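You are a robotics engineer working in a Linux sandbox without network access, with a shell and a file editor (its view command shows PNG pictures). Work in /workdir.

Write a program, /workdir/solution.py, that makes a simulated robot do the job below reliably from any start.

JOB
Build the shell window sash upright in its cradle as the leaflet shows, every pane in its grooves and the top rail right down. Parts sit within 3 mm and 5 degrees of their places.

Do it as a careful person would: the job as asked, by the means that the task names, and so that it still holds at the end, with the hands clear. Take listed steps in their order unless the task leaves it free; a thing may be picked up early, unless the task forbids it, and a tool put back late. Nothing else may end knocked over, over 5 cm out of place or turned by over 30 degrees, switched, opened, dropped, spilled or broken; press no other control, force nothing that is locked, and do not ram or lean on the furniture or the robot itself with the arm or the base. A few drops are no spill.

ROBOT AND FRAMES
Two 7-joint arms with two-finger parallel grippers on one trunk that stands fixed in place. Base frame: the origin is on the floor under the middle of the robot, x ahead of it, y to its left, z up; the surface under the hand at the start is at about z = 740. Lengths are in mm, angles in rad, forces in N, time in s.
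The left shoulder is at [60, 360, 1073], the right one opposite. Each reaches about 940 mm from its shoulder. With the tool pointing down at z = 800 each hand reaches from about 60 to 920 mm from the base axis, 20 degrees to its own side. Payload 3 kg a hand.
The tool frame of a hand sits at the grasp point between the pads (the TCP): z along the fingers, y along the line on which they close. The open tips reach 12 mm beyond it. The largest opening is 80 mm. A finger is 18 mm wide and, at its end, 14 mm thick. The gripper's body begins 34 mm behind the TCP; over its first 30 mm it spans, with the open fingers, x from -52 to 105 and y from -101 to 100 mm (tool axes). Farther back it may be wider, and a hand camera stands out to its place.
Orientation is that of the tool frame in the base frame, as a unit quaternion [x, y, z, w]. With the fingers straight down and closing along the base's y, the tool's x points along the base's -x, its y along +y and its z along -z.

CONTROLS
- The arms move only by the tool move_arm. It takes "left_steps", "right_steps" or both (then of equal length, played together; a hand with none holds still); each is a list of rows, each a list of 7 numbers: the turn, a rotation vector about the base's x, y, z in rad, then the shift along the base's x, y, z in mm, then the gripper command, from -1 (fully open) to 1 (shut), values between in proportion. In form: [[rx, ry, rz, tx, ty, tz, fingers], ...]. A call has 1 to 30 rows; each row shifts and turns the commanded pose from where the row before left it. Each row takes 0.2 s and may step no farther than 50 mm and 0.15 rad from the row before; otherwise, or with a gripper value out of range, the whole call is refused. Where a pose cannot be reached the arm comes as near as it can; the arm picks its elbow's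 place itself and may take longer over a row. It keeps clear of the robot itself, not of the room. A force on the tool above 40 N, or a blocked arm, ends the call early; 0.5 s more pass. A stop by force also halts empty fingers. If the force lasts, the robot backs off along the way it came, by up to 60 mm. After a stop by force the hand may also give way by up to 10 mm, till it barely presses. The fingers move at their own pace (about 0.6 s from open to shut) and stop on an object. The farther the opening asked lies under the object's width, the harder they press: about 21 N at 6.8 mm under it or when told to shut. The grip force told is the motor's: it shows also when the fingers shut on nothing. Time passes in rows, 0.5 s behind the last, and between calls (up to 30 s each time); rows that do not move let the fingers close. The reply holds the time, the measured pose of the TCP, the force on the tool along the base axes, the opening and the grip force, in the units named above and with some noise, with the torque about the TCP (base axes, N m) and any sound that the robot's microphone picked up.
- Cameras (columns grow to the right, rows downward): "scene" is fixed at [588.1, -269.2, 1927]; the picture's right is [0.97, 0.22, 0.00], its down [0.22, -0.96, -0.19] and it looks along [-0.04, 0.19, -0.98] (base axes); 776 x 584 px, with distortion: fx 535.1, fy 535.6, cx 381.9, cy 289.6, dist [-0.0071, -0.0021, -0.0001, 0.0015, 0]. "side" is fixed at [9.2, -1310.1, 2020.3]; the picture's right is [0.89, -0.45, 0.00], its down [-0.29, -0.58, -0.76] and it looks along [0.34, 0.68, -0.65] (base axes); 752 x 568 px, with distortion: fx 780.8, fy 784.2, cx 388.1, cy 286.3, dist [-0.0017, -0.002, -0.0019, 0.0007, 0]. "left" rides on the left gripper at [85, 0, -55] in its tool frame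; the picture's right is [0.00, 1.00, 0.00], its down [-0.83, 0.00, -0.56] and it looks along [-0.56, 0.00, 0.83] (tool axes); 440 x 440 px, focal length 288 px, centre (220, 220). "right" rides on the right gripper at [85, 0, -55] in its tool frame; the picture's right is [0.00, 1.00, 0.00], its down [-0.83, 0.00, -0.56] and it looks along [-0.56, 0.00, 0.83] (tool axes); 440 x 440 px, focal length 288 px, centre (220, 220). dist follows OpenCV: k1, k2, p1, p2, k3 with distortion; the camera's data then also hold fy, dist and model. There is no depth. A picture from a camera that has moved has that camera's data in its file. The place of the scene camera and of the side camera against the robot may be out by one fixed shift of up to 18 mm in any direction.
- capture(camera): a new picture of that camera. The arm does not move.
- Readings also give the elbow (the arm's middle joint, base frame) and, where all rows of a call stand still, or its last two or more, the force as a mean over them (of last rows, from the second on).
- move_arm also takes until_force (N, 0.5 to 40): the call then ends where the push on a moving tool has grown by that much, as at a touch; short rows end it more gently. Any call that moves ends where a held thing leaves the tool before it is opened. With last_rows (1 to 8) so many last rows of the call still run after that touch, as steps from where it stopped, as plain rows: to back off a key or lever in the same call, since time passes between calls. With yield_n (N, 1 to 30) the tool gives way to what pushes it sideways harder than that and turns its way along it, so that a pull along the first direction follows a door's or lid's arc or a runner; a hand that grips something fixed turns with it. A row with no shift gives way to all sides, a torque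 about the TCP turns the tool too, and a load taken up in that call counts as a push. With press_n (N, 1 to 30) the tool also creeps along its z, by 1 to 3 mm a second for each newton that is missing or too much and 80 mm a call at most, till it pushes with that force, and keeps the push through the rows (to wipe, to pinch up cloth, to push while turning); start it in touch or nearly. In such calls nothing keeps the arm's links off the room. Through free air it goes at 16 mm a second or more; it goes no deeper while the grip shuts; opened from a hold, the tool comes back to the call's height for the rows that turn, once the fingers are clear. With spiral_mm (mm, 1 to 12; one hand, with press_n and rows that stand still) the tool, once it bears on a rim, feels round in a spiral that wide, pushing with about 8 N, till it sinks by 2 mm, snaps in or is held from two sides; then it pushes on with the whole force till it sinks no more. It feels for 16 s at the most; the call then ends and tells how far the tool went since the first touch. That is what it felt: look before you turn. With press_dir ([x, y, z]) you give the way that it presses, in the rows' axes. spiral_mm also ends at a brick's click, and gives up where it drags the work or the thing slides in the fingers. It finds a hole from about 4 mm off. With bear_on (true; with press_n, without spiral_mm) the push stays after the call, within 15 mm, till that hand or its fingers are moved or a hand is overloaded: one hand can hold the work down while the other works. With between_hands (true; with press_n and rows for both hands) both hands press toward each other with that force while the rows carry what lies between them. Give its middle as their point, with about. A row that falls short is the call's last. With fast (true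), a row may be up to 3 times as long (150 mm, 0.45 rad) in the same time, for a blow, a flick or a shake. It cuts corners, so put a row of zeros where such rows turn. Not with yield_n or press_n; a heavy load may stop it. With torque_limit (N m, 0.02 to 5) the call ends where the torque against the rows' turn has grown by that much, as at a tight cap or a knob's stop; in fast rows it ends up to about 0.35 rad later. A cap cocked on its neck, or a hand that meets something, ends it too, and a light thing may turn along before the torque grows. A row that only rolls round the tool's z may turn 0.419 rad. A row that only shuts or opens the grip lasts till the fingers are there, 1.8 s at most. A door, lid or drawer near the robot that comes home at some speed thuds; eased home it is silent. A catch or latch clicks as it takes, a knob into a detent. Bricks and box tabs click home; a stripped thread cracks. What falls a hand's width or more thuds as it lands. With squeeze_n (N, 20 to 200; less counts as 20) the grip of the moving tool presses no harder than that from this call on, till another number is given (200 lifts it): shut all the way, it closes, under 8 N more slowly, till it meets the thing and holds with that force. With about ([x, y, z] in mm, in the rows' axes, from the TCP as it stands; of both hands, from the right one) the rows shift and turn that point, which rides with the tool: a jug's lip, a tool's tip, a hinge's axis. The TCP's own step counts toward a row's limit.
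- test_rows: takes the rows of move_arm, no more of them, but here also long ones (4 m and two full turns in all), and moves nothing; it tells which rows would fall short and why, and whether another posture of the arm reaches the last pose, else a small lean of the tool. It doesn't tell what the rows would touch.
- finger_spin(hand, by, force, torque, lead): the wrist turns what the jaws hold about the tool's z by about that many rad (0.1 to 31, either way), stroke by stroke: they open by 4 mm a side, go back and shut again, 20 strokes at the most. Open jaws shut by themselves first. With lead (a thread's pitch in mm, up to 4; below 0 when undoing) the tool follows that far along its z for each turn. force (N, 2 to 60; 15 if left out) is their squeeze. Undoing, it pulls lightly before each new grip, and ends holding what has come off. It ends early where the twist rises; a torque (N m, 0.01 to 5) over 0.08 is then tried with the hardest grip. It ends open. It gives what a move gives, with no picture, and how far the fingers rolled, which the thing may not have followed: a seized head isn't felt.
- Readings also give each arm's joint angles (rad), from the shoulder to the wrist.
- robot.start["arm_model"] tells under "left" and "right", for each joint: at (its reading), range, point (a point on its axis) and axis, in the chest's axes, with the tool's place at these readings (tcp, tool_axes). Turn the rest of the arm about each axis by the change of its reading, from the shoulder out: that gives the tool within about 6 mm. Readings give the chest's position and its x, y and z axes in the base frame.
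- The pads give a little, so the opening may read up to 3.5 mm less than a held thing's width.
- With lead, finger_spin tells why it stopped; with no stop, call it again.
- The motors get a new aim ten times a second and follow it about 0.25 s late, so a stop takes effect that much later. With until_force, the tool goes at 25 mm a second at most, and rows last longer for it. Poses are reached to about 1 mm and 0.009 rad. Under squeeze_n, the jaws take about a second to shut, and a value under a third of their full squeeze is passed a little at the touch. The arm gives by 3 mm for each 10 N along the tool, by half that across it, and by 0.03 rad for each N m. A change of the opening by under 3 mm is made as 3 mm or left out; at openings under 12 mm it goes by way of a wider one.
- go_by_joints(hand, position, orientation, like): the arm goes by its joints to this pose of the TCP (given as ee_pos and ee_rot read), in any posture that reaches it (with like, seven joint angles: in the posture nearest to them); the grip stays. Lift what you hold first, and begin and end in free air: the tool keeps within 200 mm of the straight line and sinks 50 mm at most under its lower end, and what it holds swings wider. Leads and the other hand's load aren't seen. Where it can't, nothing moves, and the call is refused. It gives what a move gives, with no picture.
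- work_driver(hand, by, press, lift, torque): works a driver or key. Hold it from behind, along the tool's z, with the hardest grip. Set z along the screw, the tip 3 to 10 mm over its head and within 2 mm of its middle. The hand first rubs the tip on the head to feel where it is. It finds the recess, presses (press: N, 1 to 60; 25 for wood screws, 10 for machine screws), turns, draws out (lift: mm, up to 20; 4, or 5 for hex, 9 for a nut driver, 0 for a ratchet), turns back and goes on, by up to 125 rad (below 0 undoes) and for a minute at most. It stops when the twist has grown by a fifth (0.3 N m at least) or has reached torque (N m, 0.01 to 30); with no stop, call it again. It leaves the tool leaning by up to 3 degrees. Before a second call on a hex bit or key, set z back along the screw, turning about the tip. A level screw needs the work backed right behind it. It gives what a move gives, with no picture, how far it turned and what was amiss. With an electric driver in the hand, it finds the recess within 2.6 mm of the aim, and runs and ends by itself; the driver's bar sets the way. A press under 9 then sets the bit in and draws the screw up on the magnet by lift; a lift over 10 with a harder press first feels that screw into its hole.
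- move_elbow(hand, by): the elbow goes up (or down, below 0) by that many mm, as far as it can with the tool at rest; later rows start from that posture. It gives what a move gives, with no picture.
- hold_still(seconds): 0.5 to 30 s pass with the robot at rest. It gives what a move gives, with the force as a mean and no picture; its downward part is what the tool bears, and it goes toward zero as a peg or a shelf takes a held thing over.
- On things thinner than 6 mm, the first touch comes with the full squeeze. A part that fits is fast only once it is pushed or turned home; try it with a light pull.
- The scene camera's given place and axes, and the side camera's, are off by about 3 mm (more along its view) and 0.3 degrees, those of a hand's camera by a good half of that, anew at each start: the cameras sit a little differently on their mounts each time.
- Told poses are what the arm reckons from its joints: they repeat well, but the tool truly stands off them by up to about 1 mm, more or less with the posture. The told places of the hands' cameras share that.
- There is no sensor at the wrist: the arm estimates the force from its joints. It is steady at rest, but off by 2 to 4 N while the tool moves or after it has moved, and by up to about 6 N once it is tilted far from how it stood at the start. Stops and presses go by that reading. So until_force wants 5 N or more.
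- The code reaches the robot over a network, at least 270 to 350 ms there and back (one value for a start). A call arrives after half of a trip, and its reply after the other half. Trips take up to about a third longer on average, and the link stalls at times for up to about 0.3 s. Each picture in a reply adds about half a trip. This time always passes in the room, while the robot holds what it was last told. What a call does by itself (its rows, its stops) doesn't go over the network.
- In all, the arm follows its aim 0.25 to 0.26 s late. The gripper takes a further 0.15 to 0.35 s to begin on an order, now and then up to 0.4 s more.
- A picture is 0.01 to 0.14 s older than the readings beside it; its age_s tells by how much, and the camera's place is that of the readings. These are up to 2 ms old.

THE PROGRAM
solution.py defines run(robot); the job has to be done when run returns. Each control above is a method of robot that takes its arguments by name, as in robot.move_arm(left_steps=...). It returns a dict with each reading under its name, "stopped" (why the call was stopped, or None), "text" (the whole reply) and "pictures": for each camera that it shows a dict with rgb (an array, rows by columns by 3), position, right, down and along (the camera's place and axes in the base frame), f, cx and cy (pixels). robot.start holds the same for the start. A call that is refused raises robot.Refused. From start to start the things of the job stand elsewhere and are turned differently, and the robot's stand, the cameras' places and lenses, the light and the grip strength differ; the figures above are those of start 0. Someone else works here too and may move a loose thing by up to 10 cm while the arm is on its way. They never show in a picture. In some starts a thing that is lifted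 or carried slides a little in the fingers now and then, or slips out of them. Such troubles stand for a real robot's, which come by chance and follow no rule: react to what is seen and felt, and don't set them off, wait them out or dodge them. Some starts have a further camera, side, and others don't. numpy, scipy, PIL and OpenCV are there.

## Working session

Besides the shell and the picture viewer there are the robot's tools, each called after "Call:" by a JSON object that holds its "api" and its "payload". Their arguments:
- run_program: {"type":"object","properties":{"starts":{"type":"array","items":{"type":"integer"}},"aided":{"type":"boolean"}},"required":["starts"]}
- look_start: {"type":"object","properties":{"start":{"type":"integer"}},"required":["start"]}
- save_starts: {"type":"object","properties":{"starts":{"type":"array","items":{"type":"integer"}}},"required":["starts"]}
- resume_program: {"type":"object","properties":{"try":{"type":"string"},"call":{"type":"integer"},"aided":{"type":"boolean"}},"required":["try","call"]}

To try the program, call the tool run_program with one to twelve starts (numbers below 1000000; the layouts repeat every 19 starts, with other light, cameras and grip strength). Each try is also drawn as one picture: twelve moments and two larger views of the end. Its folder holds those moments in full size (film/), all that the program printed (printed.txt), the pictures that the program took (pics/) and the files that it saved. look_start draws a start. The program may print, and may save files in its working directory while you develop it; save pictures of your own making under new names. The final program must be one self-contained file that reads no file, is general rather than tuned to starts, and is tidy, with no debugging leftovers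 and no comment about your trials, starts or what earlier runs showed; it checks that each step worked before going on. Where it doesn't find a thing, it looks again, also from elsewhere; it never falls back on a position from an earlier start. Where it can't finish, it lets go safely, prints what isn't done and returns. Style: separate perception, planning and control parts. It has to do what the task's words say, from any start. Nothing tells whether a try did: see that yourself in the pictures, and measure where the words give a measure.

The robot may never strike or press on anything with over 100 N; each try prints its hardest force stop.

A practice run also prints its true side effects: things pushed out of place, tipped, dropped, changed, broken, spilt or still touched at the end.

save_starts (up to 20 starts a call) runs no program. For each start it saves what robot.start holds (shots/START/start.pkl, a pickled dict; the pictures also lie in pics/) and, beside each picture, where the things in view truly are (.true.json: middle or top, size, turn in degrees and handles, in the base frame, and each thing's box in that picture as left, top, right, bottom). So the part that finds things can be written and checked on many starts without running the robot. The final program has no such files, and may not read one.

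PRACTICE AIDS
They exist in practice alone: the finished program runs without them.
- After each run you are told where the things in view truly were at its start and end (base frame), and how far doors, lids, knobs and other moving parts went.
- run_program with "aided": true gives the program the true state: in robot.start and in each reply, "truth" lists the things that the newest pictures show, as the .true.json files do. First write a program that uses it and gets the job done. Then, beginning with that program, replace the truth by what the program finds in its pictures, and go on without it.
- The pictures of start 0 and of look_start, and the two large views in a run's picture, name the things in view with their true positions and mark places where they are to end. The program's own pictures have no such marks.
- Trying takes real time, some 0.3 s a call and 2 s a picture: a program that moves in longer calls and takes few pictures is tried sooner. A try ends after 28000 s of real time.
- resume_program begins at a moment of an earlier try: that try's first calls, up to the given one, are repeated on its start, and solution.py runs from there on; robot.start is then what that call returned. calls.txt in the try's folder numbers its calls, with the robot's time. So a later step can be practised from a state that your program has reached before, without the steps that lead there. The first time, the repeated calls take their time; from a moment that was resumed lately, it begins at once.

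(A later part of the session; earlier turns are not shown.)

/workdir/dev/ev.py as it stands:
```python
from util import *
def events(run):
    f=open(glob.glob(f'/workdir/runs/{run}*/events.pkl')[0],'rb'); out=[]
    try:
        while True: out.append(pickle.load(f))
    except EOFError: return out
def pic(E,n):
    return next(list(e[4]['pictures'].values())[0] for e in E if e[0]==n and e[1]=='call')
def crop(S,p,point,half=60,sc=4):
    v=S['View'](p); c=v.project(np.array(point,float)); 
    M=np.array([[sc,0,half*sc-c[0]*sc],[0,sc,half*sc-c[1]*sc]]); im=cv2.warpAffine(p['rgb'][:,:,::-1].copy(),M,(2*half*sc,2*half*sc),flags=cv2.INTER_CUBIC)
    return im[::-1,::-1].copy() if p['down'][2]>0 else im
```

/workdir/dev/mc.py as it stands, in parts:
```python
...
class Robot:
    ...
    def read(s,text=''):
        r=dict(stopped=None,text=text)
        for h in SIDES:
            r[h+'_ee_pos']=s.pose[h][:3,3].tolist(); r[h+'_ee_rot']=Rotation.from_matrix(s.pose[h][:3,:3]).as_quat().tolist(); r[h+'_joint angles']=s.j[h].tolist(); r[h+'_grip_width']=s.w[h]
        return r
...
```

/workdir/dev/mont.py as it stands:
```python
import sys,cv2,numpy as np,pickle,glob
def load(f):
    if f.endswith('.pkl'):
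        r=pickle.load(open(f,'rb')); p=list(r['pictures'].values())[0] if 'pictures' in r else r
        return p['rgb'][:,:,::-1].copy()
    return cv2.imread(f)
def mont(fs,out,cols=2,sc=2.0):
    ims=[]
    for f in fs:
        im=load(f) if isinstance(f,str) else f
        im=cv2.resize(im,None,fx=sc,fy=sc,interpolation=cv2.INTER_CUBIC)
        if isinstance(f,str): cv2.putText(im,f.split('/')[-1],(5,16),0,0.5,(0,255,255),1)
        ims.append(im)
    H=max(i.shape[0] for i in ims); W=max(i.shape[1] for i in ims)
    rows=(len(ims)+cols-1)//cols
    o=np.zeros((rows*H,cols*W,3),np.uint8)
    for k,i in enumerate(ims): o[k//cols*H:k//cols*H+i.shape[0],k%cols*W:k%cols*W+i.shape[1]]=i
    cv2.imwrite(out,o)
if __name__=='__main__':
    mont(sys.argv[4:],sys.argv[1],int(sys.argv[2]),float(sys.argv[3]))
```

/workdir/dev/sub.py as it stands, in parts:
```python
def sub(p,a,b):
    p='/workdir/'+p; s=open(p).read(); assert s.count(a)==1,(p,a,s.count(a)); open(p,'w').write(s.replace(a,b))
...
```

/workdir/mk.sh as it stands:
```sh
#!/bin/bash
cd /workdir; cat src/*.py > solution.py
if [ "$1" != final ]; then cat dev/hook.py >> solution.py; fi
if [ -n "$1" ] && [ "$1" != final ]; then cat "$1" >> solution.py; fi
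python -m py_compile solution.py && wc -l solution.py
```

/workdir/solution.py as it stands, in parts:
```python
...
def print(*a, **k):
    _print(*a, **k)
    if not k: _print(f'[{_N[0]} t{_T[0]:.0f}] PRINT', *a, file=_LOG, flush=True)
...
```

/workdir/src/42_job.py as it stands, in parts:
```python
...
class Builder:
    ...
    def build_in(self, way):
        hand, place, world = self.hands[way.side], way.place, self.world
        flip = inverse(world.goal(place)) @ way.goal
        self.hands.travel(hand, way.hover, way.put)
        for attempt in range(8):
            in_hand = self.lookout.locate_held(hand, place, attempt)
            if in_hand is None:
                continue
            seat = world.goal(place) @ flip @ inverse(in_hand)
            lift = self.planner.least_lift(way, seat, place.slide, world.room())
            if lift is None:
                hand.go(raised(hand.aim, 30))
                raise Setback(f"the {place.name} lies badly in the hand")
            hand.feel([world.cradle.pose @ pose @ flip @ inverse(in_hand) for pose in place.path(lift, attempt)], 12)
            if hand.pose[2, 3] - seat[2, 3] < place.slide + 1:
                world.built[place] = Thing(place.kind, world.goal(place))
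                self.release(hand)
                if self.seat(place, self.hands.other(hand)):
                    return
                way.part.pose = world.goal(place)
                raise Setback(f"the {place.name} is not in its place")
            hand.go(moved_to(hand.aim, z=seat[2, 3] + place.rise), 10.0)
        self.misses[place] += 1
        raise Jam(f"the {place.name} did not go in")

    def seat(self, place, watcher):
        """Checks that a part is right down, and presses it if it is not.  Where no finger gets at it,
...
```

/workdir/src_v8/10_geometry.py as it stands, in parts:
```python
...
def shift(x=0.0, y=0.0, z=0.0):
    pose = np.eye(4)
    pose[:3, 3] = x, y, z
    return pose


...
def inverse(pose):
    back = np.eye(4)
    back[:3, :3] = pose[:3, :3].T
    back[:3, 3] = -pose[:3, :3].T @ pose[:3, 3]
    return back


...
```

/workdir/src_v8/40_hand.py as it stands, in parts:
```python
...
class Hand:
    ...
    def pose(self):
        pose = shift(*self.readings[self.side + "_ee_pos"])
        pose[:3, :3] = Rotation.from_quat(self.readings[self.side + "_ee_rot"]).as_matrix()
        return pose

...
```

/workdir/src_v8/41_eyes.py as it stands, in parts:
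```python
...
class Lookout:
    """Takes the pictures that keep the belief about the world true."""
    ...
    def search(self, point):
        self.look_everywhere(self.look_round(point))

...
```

```bash
cd /workdir/dev; cat util.py | head -20; python - <<'EOF'
from ev import *
E=events('042_start133')
S={}; src=open('/workdir/solution.py').read().split('# ---- development logging')[0]; exec(src,S)
ims=[crop(S,pic(E,n),(583,38,z),55,4) for n,z in ((225,945),(226,965),(230,890))]
cv2.imwrite('/workdir/v/a133.png',np.hstack(ims))
for e in E:
    if e[1]=='call' and e[0]==227: print(np.array(e[3]['left_steps']).round(3)); print(e[4]['text'][:1500])
EOF
```

```text
import pickle,glob,numpy as np,cv2,sys,json
sys.path.insert(0,'/workdir/dev')
from mont import mont
def load_src(upto='99'):
    ns={}
    for f in sorted(glob.glob('/workdir/src/*.py')):
        if f.split('/')[-1][:2]<=upto: exec(compile(open(f).read(),f,'exec'),ns)
    return ns
def cap(run,n):
    r=pickle.load(open(glob.glob(f'/workdir/runs/{run}*/cap_{n:03d}*')[0],'rb')); return list(r['pictures'].values())[0]
def overlay(S,view,items,sc=2,screens=()):
    im=cv2.resize(view.rgb[:,:,::-1].astype('u1'),None,fx=sc,fy=sc,interpolation=cv2.INTER_CUBIC)
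    for shape,pose in items:
        p=S['Probes'](shape,pose,view,list(screens)+[i for i in items if i[1] is not pose],4)
        if not p.count: continue
        miss,w=S['match_edges']([p])
        for q,m,ww in zip(p.pixels,miss,w):
            c=(0,255,0) if ww>0 and abs(m)<0.9 else (0,0,255)
            cv2.circle(im,tuple(np.rint(((q+0.5)*sc-0.5)*16).astype(int)),12,c,-1,cv2.LINE_AA,4)
    return im
[[-2.8e-02  0.0e+00  1.0e-03 -3.0e-01 -2.0e-01 -1.0e+00  1.0e+00]
 [-2.8e-02  0.0e+00  1.0e-03 -3.0e-01 -1.0e-01 -1.1e+00  1.0e+00]
 [-2.8e-02  0.0e+00  1.0e-03 -4.0e-01 -2.0e-01 -1.0e+00  1.0e+00]
 [-2.8e-02  0.0e+00  1.0e-03 -3.0e-01 -2.0e-01 -1.0e+00  1.0e+00]
 [-2.8e-02  0.0e+00  1.0e-03 -3.0e-01 -1.0e-01 -1.1e+00  1.0e+00]
 [-0.0e+00 -0.0e+00  0.0e+00  0.0e+00 -0.0e+00 -4.6e+00  1.0e+00]
 [-0.0e+00 -0.0e+00  0.0e+00  0.0e+00 -0.0e+00 -4.7e+00  1.0e+00]
 [-0.0e+00 -0.0e+00  0.0e+00  0.0e+00 -0.0e+00 -4.6e+00  1.0e+00]
 [-0.0e+00 -0.0e+00  0.0e+00  0.0e+00 -0.0e+00 -4.7e+00  1.0e+00]
 [-0.0e+00 -0.0e+00  0.0e+00  0.0e+00 -0.0e+00 -4.6e+00  1.0e+00]
 [-0.0e+00 -0.0e+00  0.0e+00  0.0e+00 -0.0e+00 -4.7e+00  1.0e+00]
 [-0.0e+00 -0.0e+00  0.0e+00  0.0e+00 -0.0e+00 -4.6e+00  1.0e+00]
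 [-0.0e+00 -0.0e+00  0.0e+00  0.0e+00 -0.0e+00 -4.7e+00  1.0e+00]
 [-0.0e+00 -0.0e+00  0.0e+00  0.0e+00 -0.0e+00 -4.6e+00  1.0e+00]
 [-0.0e+00 -0.0e+00  0.0e+00  0.0e+00 -0.0e+00 -0.0e+00  1.0e+00]
 [-0.0e+00 -0.0e+00  0.0e+00  0.0e+00  2.4e+00 -0.0e+00  1.0e+00]
 [-0.0e+00 -0.0e+00  0.0e+00  0.0e+00 -0.0e+00 -0.0e+00  1.0e+00]
 [ 2.9e-02 -0.0e+00  0.0e+00  0.0e+00 -2.0e-01 -2.2e+00  1.0e+00]
 [ 2.9e-02 -0.0e+00  0.0e+00  0.0e+00 -2.0e-01 -2.2e+00  1.0e+00]
 [ 2.9e-02  0.0e+00  0.0e+00  0.0e+00 -2.0e-01 -2.2e+00  1.0e+00]
 [ 2.6e-02  0.0e+00  0.0e+00  0.0e+00 -1.0e+00 -2.0e+00  1.0e+00]
 [ 2.6e-02  0.0e+00  0.0e+00  0.0e+00 -1.0e+00 -2.0e+00  1.0e+00]
 [-0.0e+00 -0.0e+00  0.0e+00  0.0e+00  0.0e+00 -3.2e+00  1.0e+00]
 [-0.0e+00 -0.0e+00  0.0e+00  0.0e+00  0.0e+00 -3.2e+00  1.0e+00]]
time: 654.7
left_ee_pos: [583.1, 37.2, 914.0]
left_ee_rot: [0.706, 0.708, -0.002, 0.002]
left_ft_force: [-2.3, 1.9, 7.5]
left_wrist_torque: [-0.49, -0.24, 0.0]
left_grip_width: 20.0
left_grip_force: 32.2
left_joint angles: [-0.157, 0.525, 0.764, 1.948, -0.473, 0.853, -0.71]
left_elbow: [275.9, 337.1, 1315.9]
right_ee_pos: [383.9, 37.9, 1023.0]
right_ee_rot: [-0.001, 0.951, -0.001, 0.308]
right_ft_force: [-0.9, -0.7, -0.5]
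right_wrist_torque: [0.17, -0.2, 0.04]
right_grip_width: 79.9
right_grip_force: 0.1
right_joint angles: [-0.482, -1.159, 1.461, 2.447, 1.012, 0.723, 0.344]
right_elbow: [-155.0, -155.1, 1208.2]
left joints allow a turn about the tool's z of: [3.316, -2.967]
chest position: [-0.3, 0.2, 1073.2]
chest axes: [[1.0, 0.0, 0.0003], [0.0, 1.0, 0.0], [-0.0003, 0.0, 1.0]]
```

View /workdir/v/a133.png

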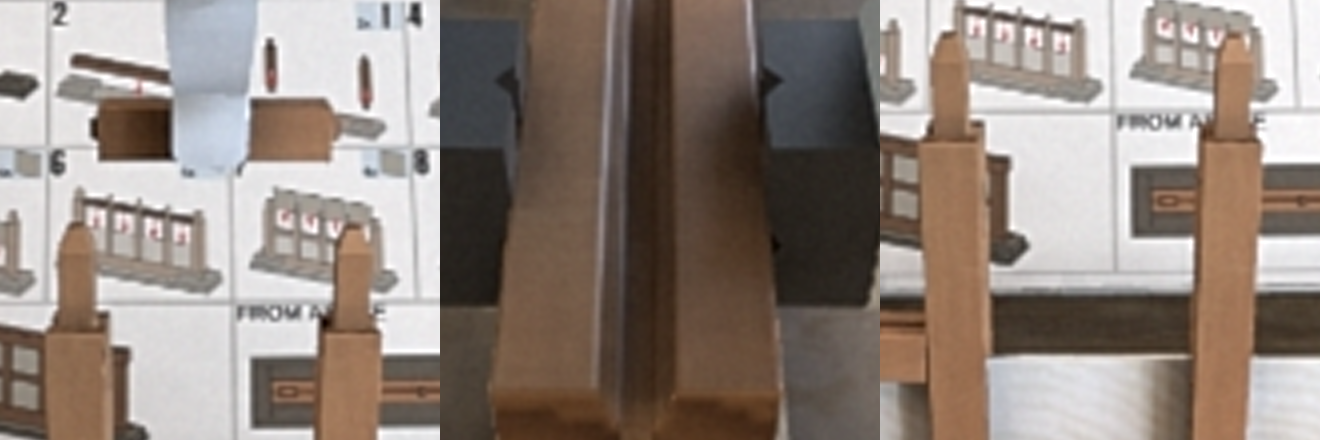

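```bash
cd /workdir; python - <<'EOF'
import glob,re,numpy as np,collections
rows=collections.defaultdict(list)
for f in sorted(glob.glob('runs/0[2-4][0-9]_start*/log.txt')):
    L=open(f).read().split('\n'); cur=None; last=None; lift=None
    for l in L:
        m=re.search(r'== (short bar|upper pane|lower pane|top rail|bottom rail|stile|mullion).*lift ([\d.]+)',l)
        if ' == ' in l: cur=m.group(1) if m else None; last=None; lift=m and float(m.group(2))
        m=re.search(r'feel 12 \[\s*(\S+)\s+(\S+)\s+(\S+)\s*\].* F \[(.*)\]',l)
        if m and cur:
            if last: rows[cur].append(last+('retry',))
            last=(f[5:-8],lift,float(m.group(3)),float(m.group(4).split(',')[2]))
        m=re.search(r'\]  height .* (\S+)$',l)
        if m and last and cur: rows[cur].append(last+(m.group(1),)); last=None
for k in ('short bar',):
    r=rows[k]; print(k,len(r))
    z=np.array([x[2] for x in r]); print(np.histogram(z,[-9,-1,0,1,1.5,2,3,5,9,99]))
    for x in r:
        if x[2]>1.2 or x[4] in('None','retry') or float(x[4])>4: print(x)
for k in rows:
    r=rows[k]; print(k,len(r),'none',[x for x in r if x[4]=='None'],'retry',sum(x[4]=='retry' for x in r))
EOF
```

```text
short bar 332
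(array([  0, 121, 152,   0,   0,   0,   1,   7,  51]), array([-9. , -1. ,  0. ,  1. ,  1.5,  2. ,  3. ,  5. ,  9. , 99. ]))
('020_start52', 53.0, -0.2, 1.4, 'retry')
('020_start52', 53.0, -0.3, 1.7, 'retry')
('020_start52', 53.0, -0.1, 2.4, 'retry')
('020_start52', 53.0, -0.1, 1.3, 'retry')
('020_start52', 53.0, 0.1, 2.2, 'retry')
('020_start52', 53.0, 0.2, 1.6, 'retry')
('020_start52', 53.0, 0.1, 1.7, 'retry')
('020_start52', 53.0, 0.5, 0.9, 'retry')
('020_start52', 53.0, -0.1, -1.3, 'retry')
('020_start52', 53.0, -0.2, -2.4, 'retry')
('020_start52', 53.0, 0.1, -1.0, 'retry')
('020_start52', 53.0, 17.2, -1.1, 'retry')
('020_start52', 53.0, -0.4, -1.0, 'retry')
('020_start52', 53.0, 0.1, -0.2, 'retry')
('020_start52', 53.0, 12.9, -1.7, 'retry')
('020_start52', 53.0, 0.2, -1.1, 'retry')
('020_start52', 53.0, 0.1, -0.7, 'retry')
('020_start52', 53.0, 10.1, 1.2, 'retry')
('020_start52', 53.0, 0.3, 2.2, 'retry')
('020_start52', 53.0, 0.5, 1.6, 'retry')
('020_start52', 53.0, 0.3, 2.9, 'retry')
('020_start52', 53.0, -0.5, 1.3, 'retry')
('023_start62', 53.0, 9.8, 0.6, 'retry')
('023_start62', 53.0, 10.8, 3.2, 'retry')
('023_start64', 53.0, 9.5, -0.6, 'retry')
('023_start64', 53.0, 9.2, -3.1, '0.1')
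('024_start66', 53.0, 7.2, -1.0, 'retry')
('024_start68', 53.0, 10.0, 0.6, 'retry')
('024_start68', 53.0, 9.5, 1.0, 'retry')
('024_start83', 53.0, 10.3, 0.8, 'retry')
('024_start83', 53.0, 9.3, -0.2, 'retry')
('032_start92', 53.0, 10.5, 1.3, 'retry')
('032_start92', 53.0, 10.9, -0.5, '0.0')
('032_start94', 53.0, 9.7, 1.6, 'retry')
('032_start94', 53.0, 9.4, -1.2, 'retry')
('032_start94', 53.0, 10.1, 1.0, 'retry')
('032_start94', 53.0, 9.5, 0.4, 'retry')
('032_start95', 53.0, 9.7, 1.5, 'retry')
('032_start97', 53.0, 9.9, 3.3, 'retry')
('032_start97', 53.0, 9.2, -0.3, 'retry')
('037_start102', 53.0, 9.6, -0.8, 'retry')
('037_start102', 53.0, 9.2, 0.3, 'retry')
('037_start105', 53.0, 8.8, -0.5, '-0.1')
('037_start105', 53.0, 9.6, 1.9, 'retry')
('037_start106', 53.0, 9.9, -1.8, 'retry')
('037_start108', 53.0, 9.8, 1.4, 'retry')
('037_start108', 53.0, 10.1, -1.0, 'retry')
('037_start109', 53.0, 12.5, 2.1, 'retry')
('037_start110', 53.0, 9.2, 0.0, 'retry')
('041_start111', 53.0, 11.3, 0.2, 'retry')
('041_start112', 53.0, 10.0, -2.8, 'retry')
('041_start113', 53.0, 10.4, 0.2, 'retry')
('041_start114', 53.0, 9.6, -0.3, 'retry')
('041_start114', 53.0, 10.0, -0.2, 'retry')
('041_start115', 53.0, 8.7, 1.4, '0.0')
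('041_start117', 53.0, 9.6, -0.2, 'retry')
('041_start117', 53.0, 10.2, 0.6, 'retry')
('041_start117', 53.0, 11.6, 1.5, 'retry')
('041_start118', 53.0, 10.0, 0.3, 'retry')
('041_start118', 53.0, 8.2, 0.1, '-0.5')
('041_start119', 53.0, 10.0, -0.1, 'retry')
('041_start119', 53.0, 9.6, -0.2, 'retry')
('041_start119', 53.0, 10.3, 0.7, 'retry')
('041_start119', 53.0, 9.6, 0.8, 'retry')
('041_start119', 53.0, 10.1, 1.6, 'retry')
('041_start121', 53.0, 9.9, 0.0, 'retry')
('041_start121', 53.0, 19.1, 0.2, 'retry')
('042_start124', 53.0, 11.9, 0.1, 'retry')
('042_start124', 53.0, 11.3, -0.8, 'retry')
('042_start124', 53.0, 8.9, -0.1, '0.1')
('042_start124', 53.0, 9.8, -0.2, 'retry')
('042_start125', 53.0, 10.0, 0.9, 'retry')
('042_start126', 53.0, 8.7, 2.8, '2.0')
('042_start127', 53.0, 10.1, -0.5, 'retry')
('042_start128', 53.0, 9.7, 2.7, 'retry')
('042_start128', 53.0, 9.2, 2.0, 'retry')
('042_start129', 53.0, 8.9, -0.2, '2.0')
('042_start133', 53.0, 3.5, 7.5, 'None')
short bar 332 none [('042_start133', 53.0, 3.5, 7.5, 'None')] retry 69
lower pane 261 none [] retry 0
upper pane 267 none [] retry 1
bottom rail 77 none [] retry 11
stile 131 none [] retry 0
mullion 196 none [] retry 1
top rail 105 none [] retry 37
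```

```bash
cd /workdir/dev; cat > e.py <<'EOF'
from sub import *
sub('src/42_job.py','''            if hand.pose[2, 3] - seat[2, 3] < place.slide + 1:
''','''            # A bar that meets anything may have caught by one end and turned in the fingers.
            if hand.pose[2, 3] - seat[2, 3] < (lift + 2 if place.kind == "bar" else place.slide + 1):
''')
EOF
python e.py
cat > /tmp/x.py <<'EOF'
_lh = Lookout.locate_held
_BIAS = {'short bar 2': 2.0, 'short bar 3': -2.5, 'short bar 4': 3.5}
def _biased(self, hand, place, attempt):
    r = _lh(self, hand, place, attempt)
    if r is None or place.name not in _BIAS: return r
    return inverse(hand.pose) @ shift(0, _BIAS.pop(place.name), 0) @ hand.pose @ r
Lookout.locate_held = _biased
EOF
python resume.py 042_start133 214 'upper pane' /tmp/x.py
```

```text
2502 solution.py
```

Call:
{"api": "resume_program", "payload": {"try": "042_start133", "call": 214, "aided": true}}

```text
start 133: the program ran to its end; ended at 837 s after 83 calls; force stops 0; side effects: none; picture: runs/043_start133/film.png
truly, at the start (base frame, mm): sash rail middle [455.0, 10.0, 754.0], turned -87.0 degrees; sash rail middle [663.0, -50.0, 754.0], turned -88.0 degrees; sash stile middle [385.0, -196.0, 753.0], turned 96.0 degrees; sash mullion middle [586.0, -380.0, 748.0], turned -65.0 degrees; sash mullion middle [879.0, -366.0, 748.0], turned 107.0 degrees; sash mullion middle [759.0, -353.0, 748.0], turned -96.0 degrees; sash stile middle [484.0, -345.0, 753.0], turned -79.0 degrees; shell pane middle [415.0, 368.0, 779.0], turned -73.0 degrees; shell pane middle [441.0, 284.0, 779.0], turned -73.0 degrees; shell pane middle [469.0, 384.0, 779.0], turned -73.0 degrees; shell pane middle [494.0, 300.0, 779.0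], turned -73.0 degrees; shell pane middle [522.0, 400.0, 779.0], turned -73.0 degrees; shell pane middle [548.0, 316.0, 779.0], turned -73.0 degrees; shell pane middle [576.0, 416.0, 779.0], turned -73.0 degrees; shell pane middle [601.0, 332.0, 779.0], turned -73.0 degrees; short bar middle [774.0, 39.0, 747.0], turned 158.0 degrees
truly, at the end (base frame, mm): sash rail middle [583.0, 0.0, 769.0], turned -90.0 degrees; sash rail middle [338.0, 175.0, 754.0], turned -90.0 degrees; sash stile middle [583.0, 158.0, 849.0], turned 91.0 degrees; sash mullion middle [583.0, 0.0, 849.0], turned 79.0 degrees; sash mullion middle [583.0, 77.0, 850.0], turned 90.0 degrees; sash mullion middle [583.0, -76.0, 849.0], turned 4.0 degrees; sash stile middle [583.0, -157.0, 849.0], turned 86.0 degrees; shell pane middle [414.0, 367.0, 779.0], turned -73.0 degrees; shell pane middle [582.0, 115.0, 812.0], turned -90.0 degrees; shell pane middle [583.0, 39.0, 812.0], turned -90.0 degrees; shell pane middle [582.0, -37.0, 812.0], turned -90.0 degrees; shell pane middle [582.0, -114.0, 812.0], turned -90.0 degrees; shell pane middle [547.0, 316.0, 779.0], turned -73.0 degrees; shell pane middle [575.0, 416.0, 779.0], turned -73.0 degrees; shell pane middle [601.0, 332.0, 779.0], turned -73.0 degrees; short bar middle [582.0, 39.0, 849.0], turned 90.0 degrees
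the short bar 2 lies badly in the hand
```

```bash
cd /workdir; grep -v 'until_force\| sash v\|fit inspect\|watch\|find_again\|fingers\|feel 9\|bar v1' runs/043_start133/log.txt | cut -c1-190 | head -70
```

```text
[214 t0] == short bar 2 left from [774.9  40.  747. ] tilt 0 cost 14.3 lift 53.0 open 46 cpu 2 wall 1290
[226 t647]  fit fit_held bar v2 0.78/0.79/0.56/281 [-0.1 -1.3 -0.6] [ 0.1 -0.1 -0.2]  truth-fit [ 0.  -2.9 -0.9]
[226 t647]  fit fit_held bar v2 0.85/0.76/0.59/284 [-0.1  2.  -0.3] [-0.8 -0.  -0.2]  truth-fit [ 0.  -2.5 -0.4]
[227 t654]  feel 12 [ 0.4 -0.5  4.8] [-0.4 -0.3 -0.1] F [-0.6, 1.6, 9.5]
[231 t658]  fit fit_held bar v2 0.50/0.43/0.30/294 [0.1 0.9 3.1] [-1.3  0.  -0.1]  truth-fit [-0.9 -0.5 -0.9]
[231 t658]  fit fit_held bar v2 0.40/0.33/0.22/238 [ 0.   1.6 -0.7] [-0.2  0.  -0.1]  truth-fit [-0.7 15.7 13.8]
[231 t658]  fit fit_held bar v2 0.61/0.61/0.38/329 [0.1 0.5 0.8] [-4.6  0.  -0.1]  truth-fit [-0.9  1.   1.2]
[231 t658]  fit fit_held bar v2 0.58/0.45/0.37/337 [ 0.  -3.1  0.3] [-0.3  0.   0. ]  truth-fit [-0.9 -3.7  2.5]
[231 t658]  fit fit_held bar v2 0.60/0.40/0.38/315 [ 0.  -2.5  1.7] [-0.8  0.  -0. ]  truth-fit [-0.9 11.3 -2.1]
[231 t658]  fit fit_held bar v2 0.52/0.54/0.33/344 [ 0.   2.2 -1.2] [-0.1  0.   0.1]  truth-fit [ -0.9 -16.8   5.6]
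[231 t658]  fit fit_held bar v2 0.57/0.67/0.36/312 [0.  0.9 1.4] [-1.1  0.  -0. ]  truth-fit [-0.9 15.8 -3.4]
[231 t658]  fit fit_held bar v2 0.47/0.45/0.29/268 [ 0.1 -2.1 -2.6] [-0.8  0.  -0.1]  truth-fit [-0.9  1.5  5. ]
[231 t658]  fit fit_held bar v2 0.75/0.66/0.49/335 [ 0.2 -0.6  2.1] [-6.1  0.   0.2]  truth-fit [-1.   3.  -0.5]
[231 t658]  fit fit_held bar v2 0.79/0.65/0.52/328 [ 0.  -6.3  2.3] [-0.7  0.   0.1]  truth-fit [-1.   1.8  0. ]
[231 t658]  fit fit_held bar v2 0.70/0.47/0.46/333 [ 0.   1.5 -0.3] [-0.6  0.   0.1]  truth-fit [-1.   9.  -2.9]
[231 t658]  fit fit_held bar v2 0.64/0.55/0.41/352 [-0.   4.8 -2.3] [-0.3  0.  -0. ]  truth-fit [ -0.9 -16.8   7.3]
[231 t658]  fit fit_held bar v2 0.63/0.37/0.40/298 [ 0.   1.6 -0.4] [-0.1  0.1  0.2]  truth-fit [-1.1 16.4 -5.5]
[231 t658]  fit fit_held bar v2 0.41/0.44/0.25/261 [ 0.1 -2.  -2.8] [-3.5  0.  -0.1]  truth-fit [-0.9  0.3  5.2]
[231 t658]  fit fit_held bar v2 0.83/0.91/0.55/356 [0.1 3.5 0.7] [-3.1  0.   0.1]  truth-fit [-0.9 -0.1  0.3]
[231 t658]  fit fit_held bar v2 0.42/0.62/0.23/234 [ 0.1  1.4 -0.2] [-5.8  0.1 -0.1]  truth-fit [-0.9 -4.2  2.5]
[232 t662] PRINT the short bar 2 lies badly in the hand
[235 t674]  feel 8 [-0.  -0.1  2.4] [-0.2  0.1 -0.1] F [2.5, -0.5, 2.2]
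[236 t675]  feel 8 [-0.  -0.2  2.4] [-0.  -0.2 -0.1] F [1.0, 1.7, 8.0]
[240 t682] stock rack[506. 353. 740.] bar[ 777. -224.  747.] bar[736. 224. 747.] rail[336. 176. 754.] bar[443.   1. 747.] missing []
[240 t682] == short bar 2 right from [443.2   1.  747. ] tilt 0 cost 13.3 lift 53.0 open 46 cpu 7 wall 1528
[250 t708]  fit fit_held bar v2 0.80/0.81/0.54/293 [-0.1 -0.2 -0.3] [ 0.5  0.  -0. ]  truth-fit [-1.  -0.3  0. ]
[250 t708]  fit fit_held bar v2 0.81/0.90/0.55/297 [-0.1  0.5 -0.2] [-0.3  0.1 -0. ]  truth-fit [-1.  -0.3  0.2]
[251 t715]  feel 12 [ 0.4 -0.1 -0.4] [ 0.1  0.5 -0.1] F [-0.1, 0.0, -0.5]
[254 t718]  height short bar 2 -0.4
[254 t718] == short bar 3 right from [ 777.2 -223.6  747. ] tilt 0 cost 14.0 lift 53.0 open 46 cpu 9 wall 1630
[265 t750]  fit fit_held bar v2 0.88/0.93/0.62/286 [-0.1 -0.3 -0.3] [-0.3  0.  -0.1] 
[265 t750]  fit fit_held bar v2 0.87/0.93/0.62/285 [-0.1  0.3 -0.1] [-0.4  0.  -0.1] 
[266 t758]  feel 12 [0.9 0.1 0.1] [0.2 0.2 0. ] F [-0.5, -1.9, 0.0]
[271 t763]  height short bar 3 0.3
[271 t763] == aside bar to [443.8   0.5 747. ] left from [735.7 224.1 747. ] tilt 10 cost 3.1 lift 0.0 open 46 cpu 12 wall 1750
[281 t796]  feel 8 [ 0.5 -0.3  1.1] [-0.1  0.   0.2] F [-1.5, -0.1, 3.3]
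[283 t799] == short bar 4 right from [443.8   0.5 747. ] tilt 0 cost 13.3 lift 53.0 open 46 cpu 13 wall 1817
[293 t826]  fit fit_held bar v2 0.92/0.92/0.64/288 [-0.  -0.4 -0.4] [-0.5 -0.  -0. ] 
[293 t826]  fit fit_held bar v2 0.92/0.92/0.64/288 [-0.  -0.4 -0.1] [-0.6 -0.  -0.1] 
[294 t834]  feel 12 [ 0.3 -0.2  0.3] [ 0.1  0.1 -0.1] F [-1.6, -2.1, -0.5]
[297 t837]  height short bar 4 2.0
[297 t837] == upper pane 1 left from [545.5 319.4 779. ] tilt 0 cost 0.1 lift 0.0 open 26 cpu 15 wall 1905
[297 t837] end wall 1905
```

```bash
cd /workdir; grep -B1 -A3 '^\[22[56] ' runs/043_start133/log.txt | cut -c1-170 | head -12; python - <<'EOF'
import glob,re,numpy as np
out=[]
num=r'\[\s*(\S+)\s+(\S+)\s+(\S+)\s*\]'
for f in sorted(glob.glob('runs/0[34][0-9]_start*/log.txt')):
    L=open(f).read().split('\n')
    for i,l in enumerate(L):
        if 'fit_held bar v2' in l and 'fit_held' not in L[i-1] and 'fit_held bar v1' in L[i+1] and 'fit_held bar v2' in L[i+2]:
            g=lambda s:[float(x) for x in re.search(r'/\d+ '+num,s).groups()]
            sash=[g(x) for x in L[i-3:i] if 'align_view' in x]
            nxt=next((x for x in L[i:] if 'feel 12' in x),None)
            z=float(re.search('feel 12 '+num,nxt).group(3)) if nxt else np.nan
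            out.append((f[5:-8],g(l)[1],g(L[i+1])[1],g(L[i+2])[1],sash[-1][1],sash[0][1],z))
a=np.array([o[1:] for o in out]); d=a[:,1]-a[:,0]
print(len(a),'v1-v2 mean',d.mean(),'sd',d.std(),np.percentile(np.abs(d),[50,90,99]))
print('corr with own align',np.corrcoef(d,a[:,3])[0,1],'own align sd',a[:,3].std(),'outside',a[:,4].std())
for o,x in zip(out,d):
    if abs(x)>1.4: print(o)
stop=a[:,5]>2
print('stops by |d|',[(lo,int((s:=(np.abs(d)>=lo)&(np.abs(d)<hi)).sum()),round(stop[s].mean(),2)) for lo,hi in((0,.4),(.4,.8),(.8,1.3),(1.3,9))])
EOF
```

```text
[222 t636]  fingers 19.6 31.6
[225 t647]  fit align_view sash v1 0.74/0.87/0.47/1146 [-0.4  2.4  0.7] [ 0.  -0.   0.2] 
[225 t647]  watch (array([ 284.5,   37.4, 1017.6]), np.float64(0.0))
[226 t647]  fit align_view sash v1 0.58/0.77/0.39/471 [-1.3 -3.3 -1.7] [ 0.1 -0.  -0.2] 
[226 t647]  fit fit_held bar v2 0.78/0.79/0.56/281 [-0.1 -1.3 -0.6] [ 0.1 -0.1 -0.2]  truth-fit [ 0.  -2.9 -0.9]
[226 t647]  fit fit_held bar v1 0.87/0.82/0.72/31 [ 0.  -3.7 -0.7] [0.4 0.  0. ]  truth-fit [-0.1 -0.5 -0.8]
[226 t647]  fit fit_held bar v2 0.85/0.76/0.59/284 [-0.1  2.  -0.3] [-0.8 -0.  -0.2]  truth-fit [ 0.  -2.5 -0.4]
[227 t654]  feel 12 [ 0.4 -0.5  4.8] [-0.4 -0.3 -0.1] F [-0.6, 1.6, 9.5]
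[230 t658]  fit align_view sash v1 0.77/0.91/0.49/1155 [-0.4  2.2  0.7] [ 0.1 -0.   0.2] 
[230 t658]  watch (array([ 284.7,   38.1, 1017.7]), np.float64(-0.0))
161 v1-v2 mean 0.03602484472049691 sd 3.9892487936039966 [ 0.3   1.1  19.02]
corr with own align -0.02572267948788101 own align sd 0.6646322623331641 outside 1.087775379223684
('032_start88', -0.2, -18.7, -0.2, -0.0, -1.9, -0.1)
('032_start98', 0.7, 12.4, 1.5, -0.2, -0.4, -0.1)
('037_start103', 0.6, 18.0, 1.2, -0.7, 0.1, -0.1)
('041_start116', 0.7, -19.1, -0.5, 0.4, 0.6, -0.4)
('041_start117', 0.5, -1.0, 1.5, 0.7, 0.8, -0.5)
('041_start119', -0.8, 17.3, 1.1, -0.3, -0.2, 0.1)
('041_start120', -0.2, 19.6, 0.1, 0.6, 2.2, -0.0)
('042_start124', -0.0, 15.4, 0.1, 0.0, 0.8, 0.3)
('042_start127', 0.7, -4.4, 4.7, 0.2, 1.0, 0.2)
('042_start130', 0.7, -6.4, -1.1, 0.4, 0.7, 0.0)
('042_start133', -1.4, -3.5, 1.8, -1.6, 2.2, 3.5)
('043_start133', -1.3, -3.7, 2.0, -3.3, 2.4, 4.8)
('043_start133', 0.9, -16.9, 1.6, -0.2, 2.2, -0.4)
stops by |d| [(0, 95, np.float64(0.2)), (0.4, 43, np.float64(0.28)), (0.8, 10, np.float64(0.2)), (1.3, 5, np.float64(0.4))]
```

```bash
cd /workdir; ./mk.sh; rm -rf src_v9; cp -r src src_v9
```

```text
2493 solution.py
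```

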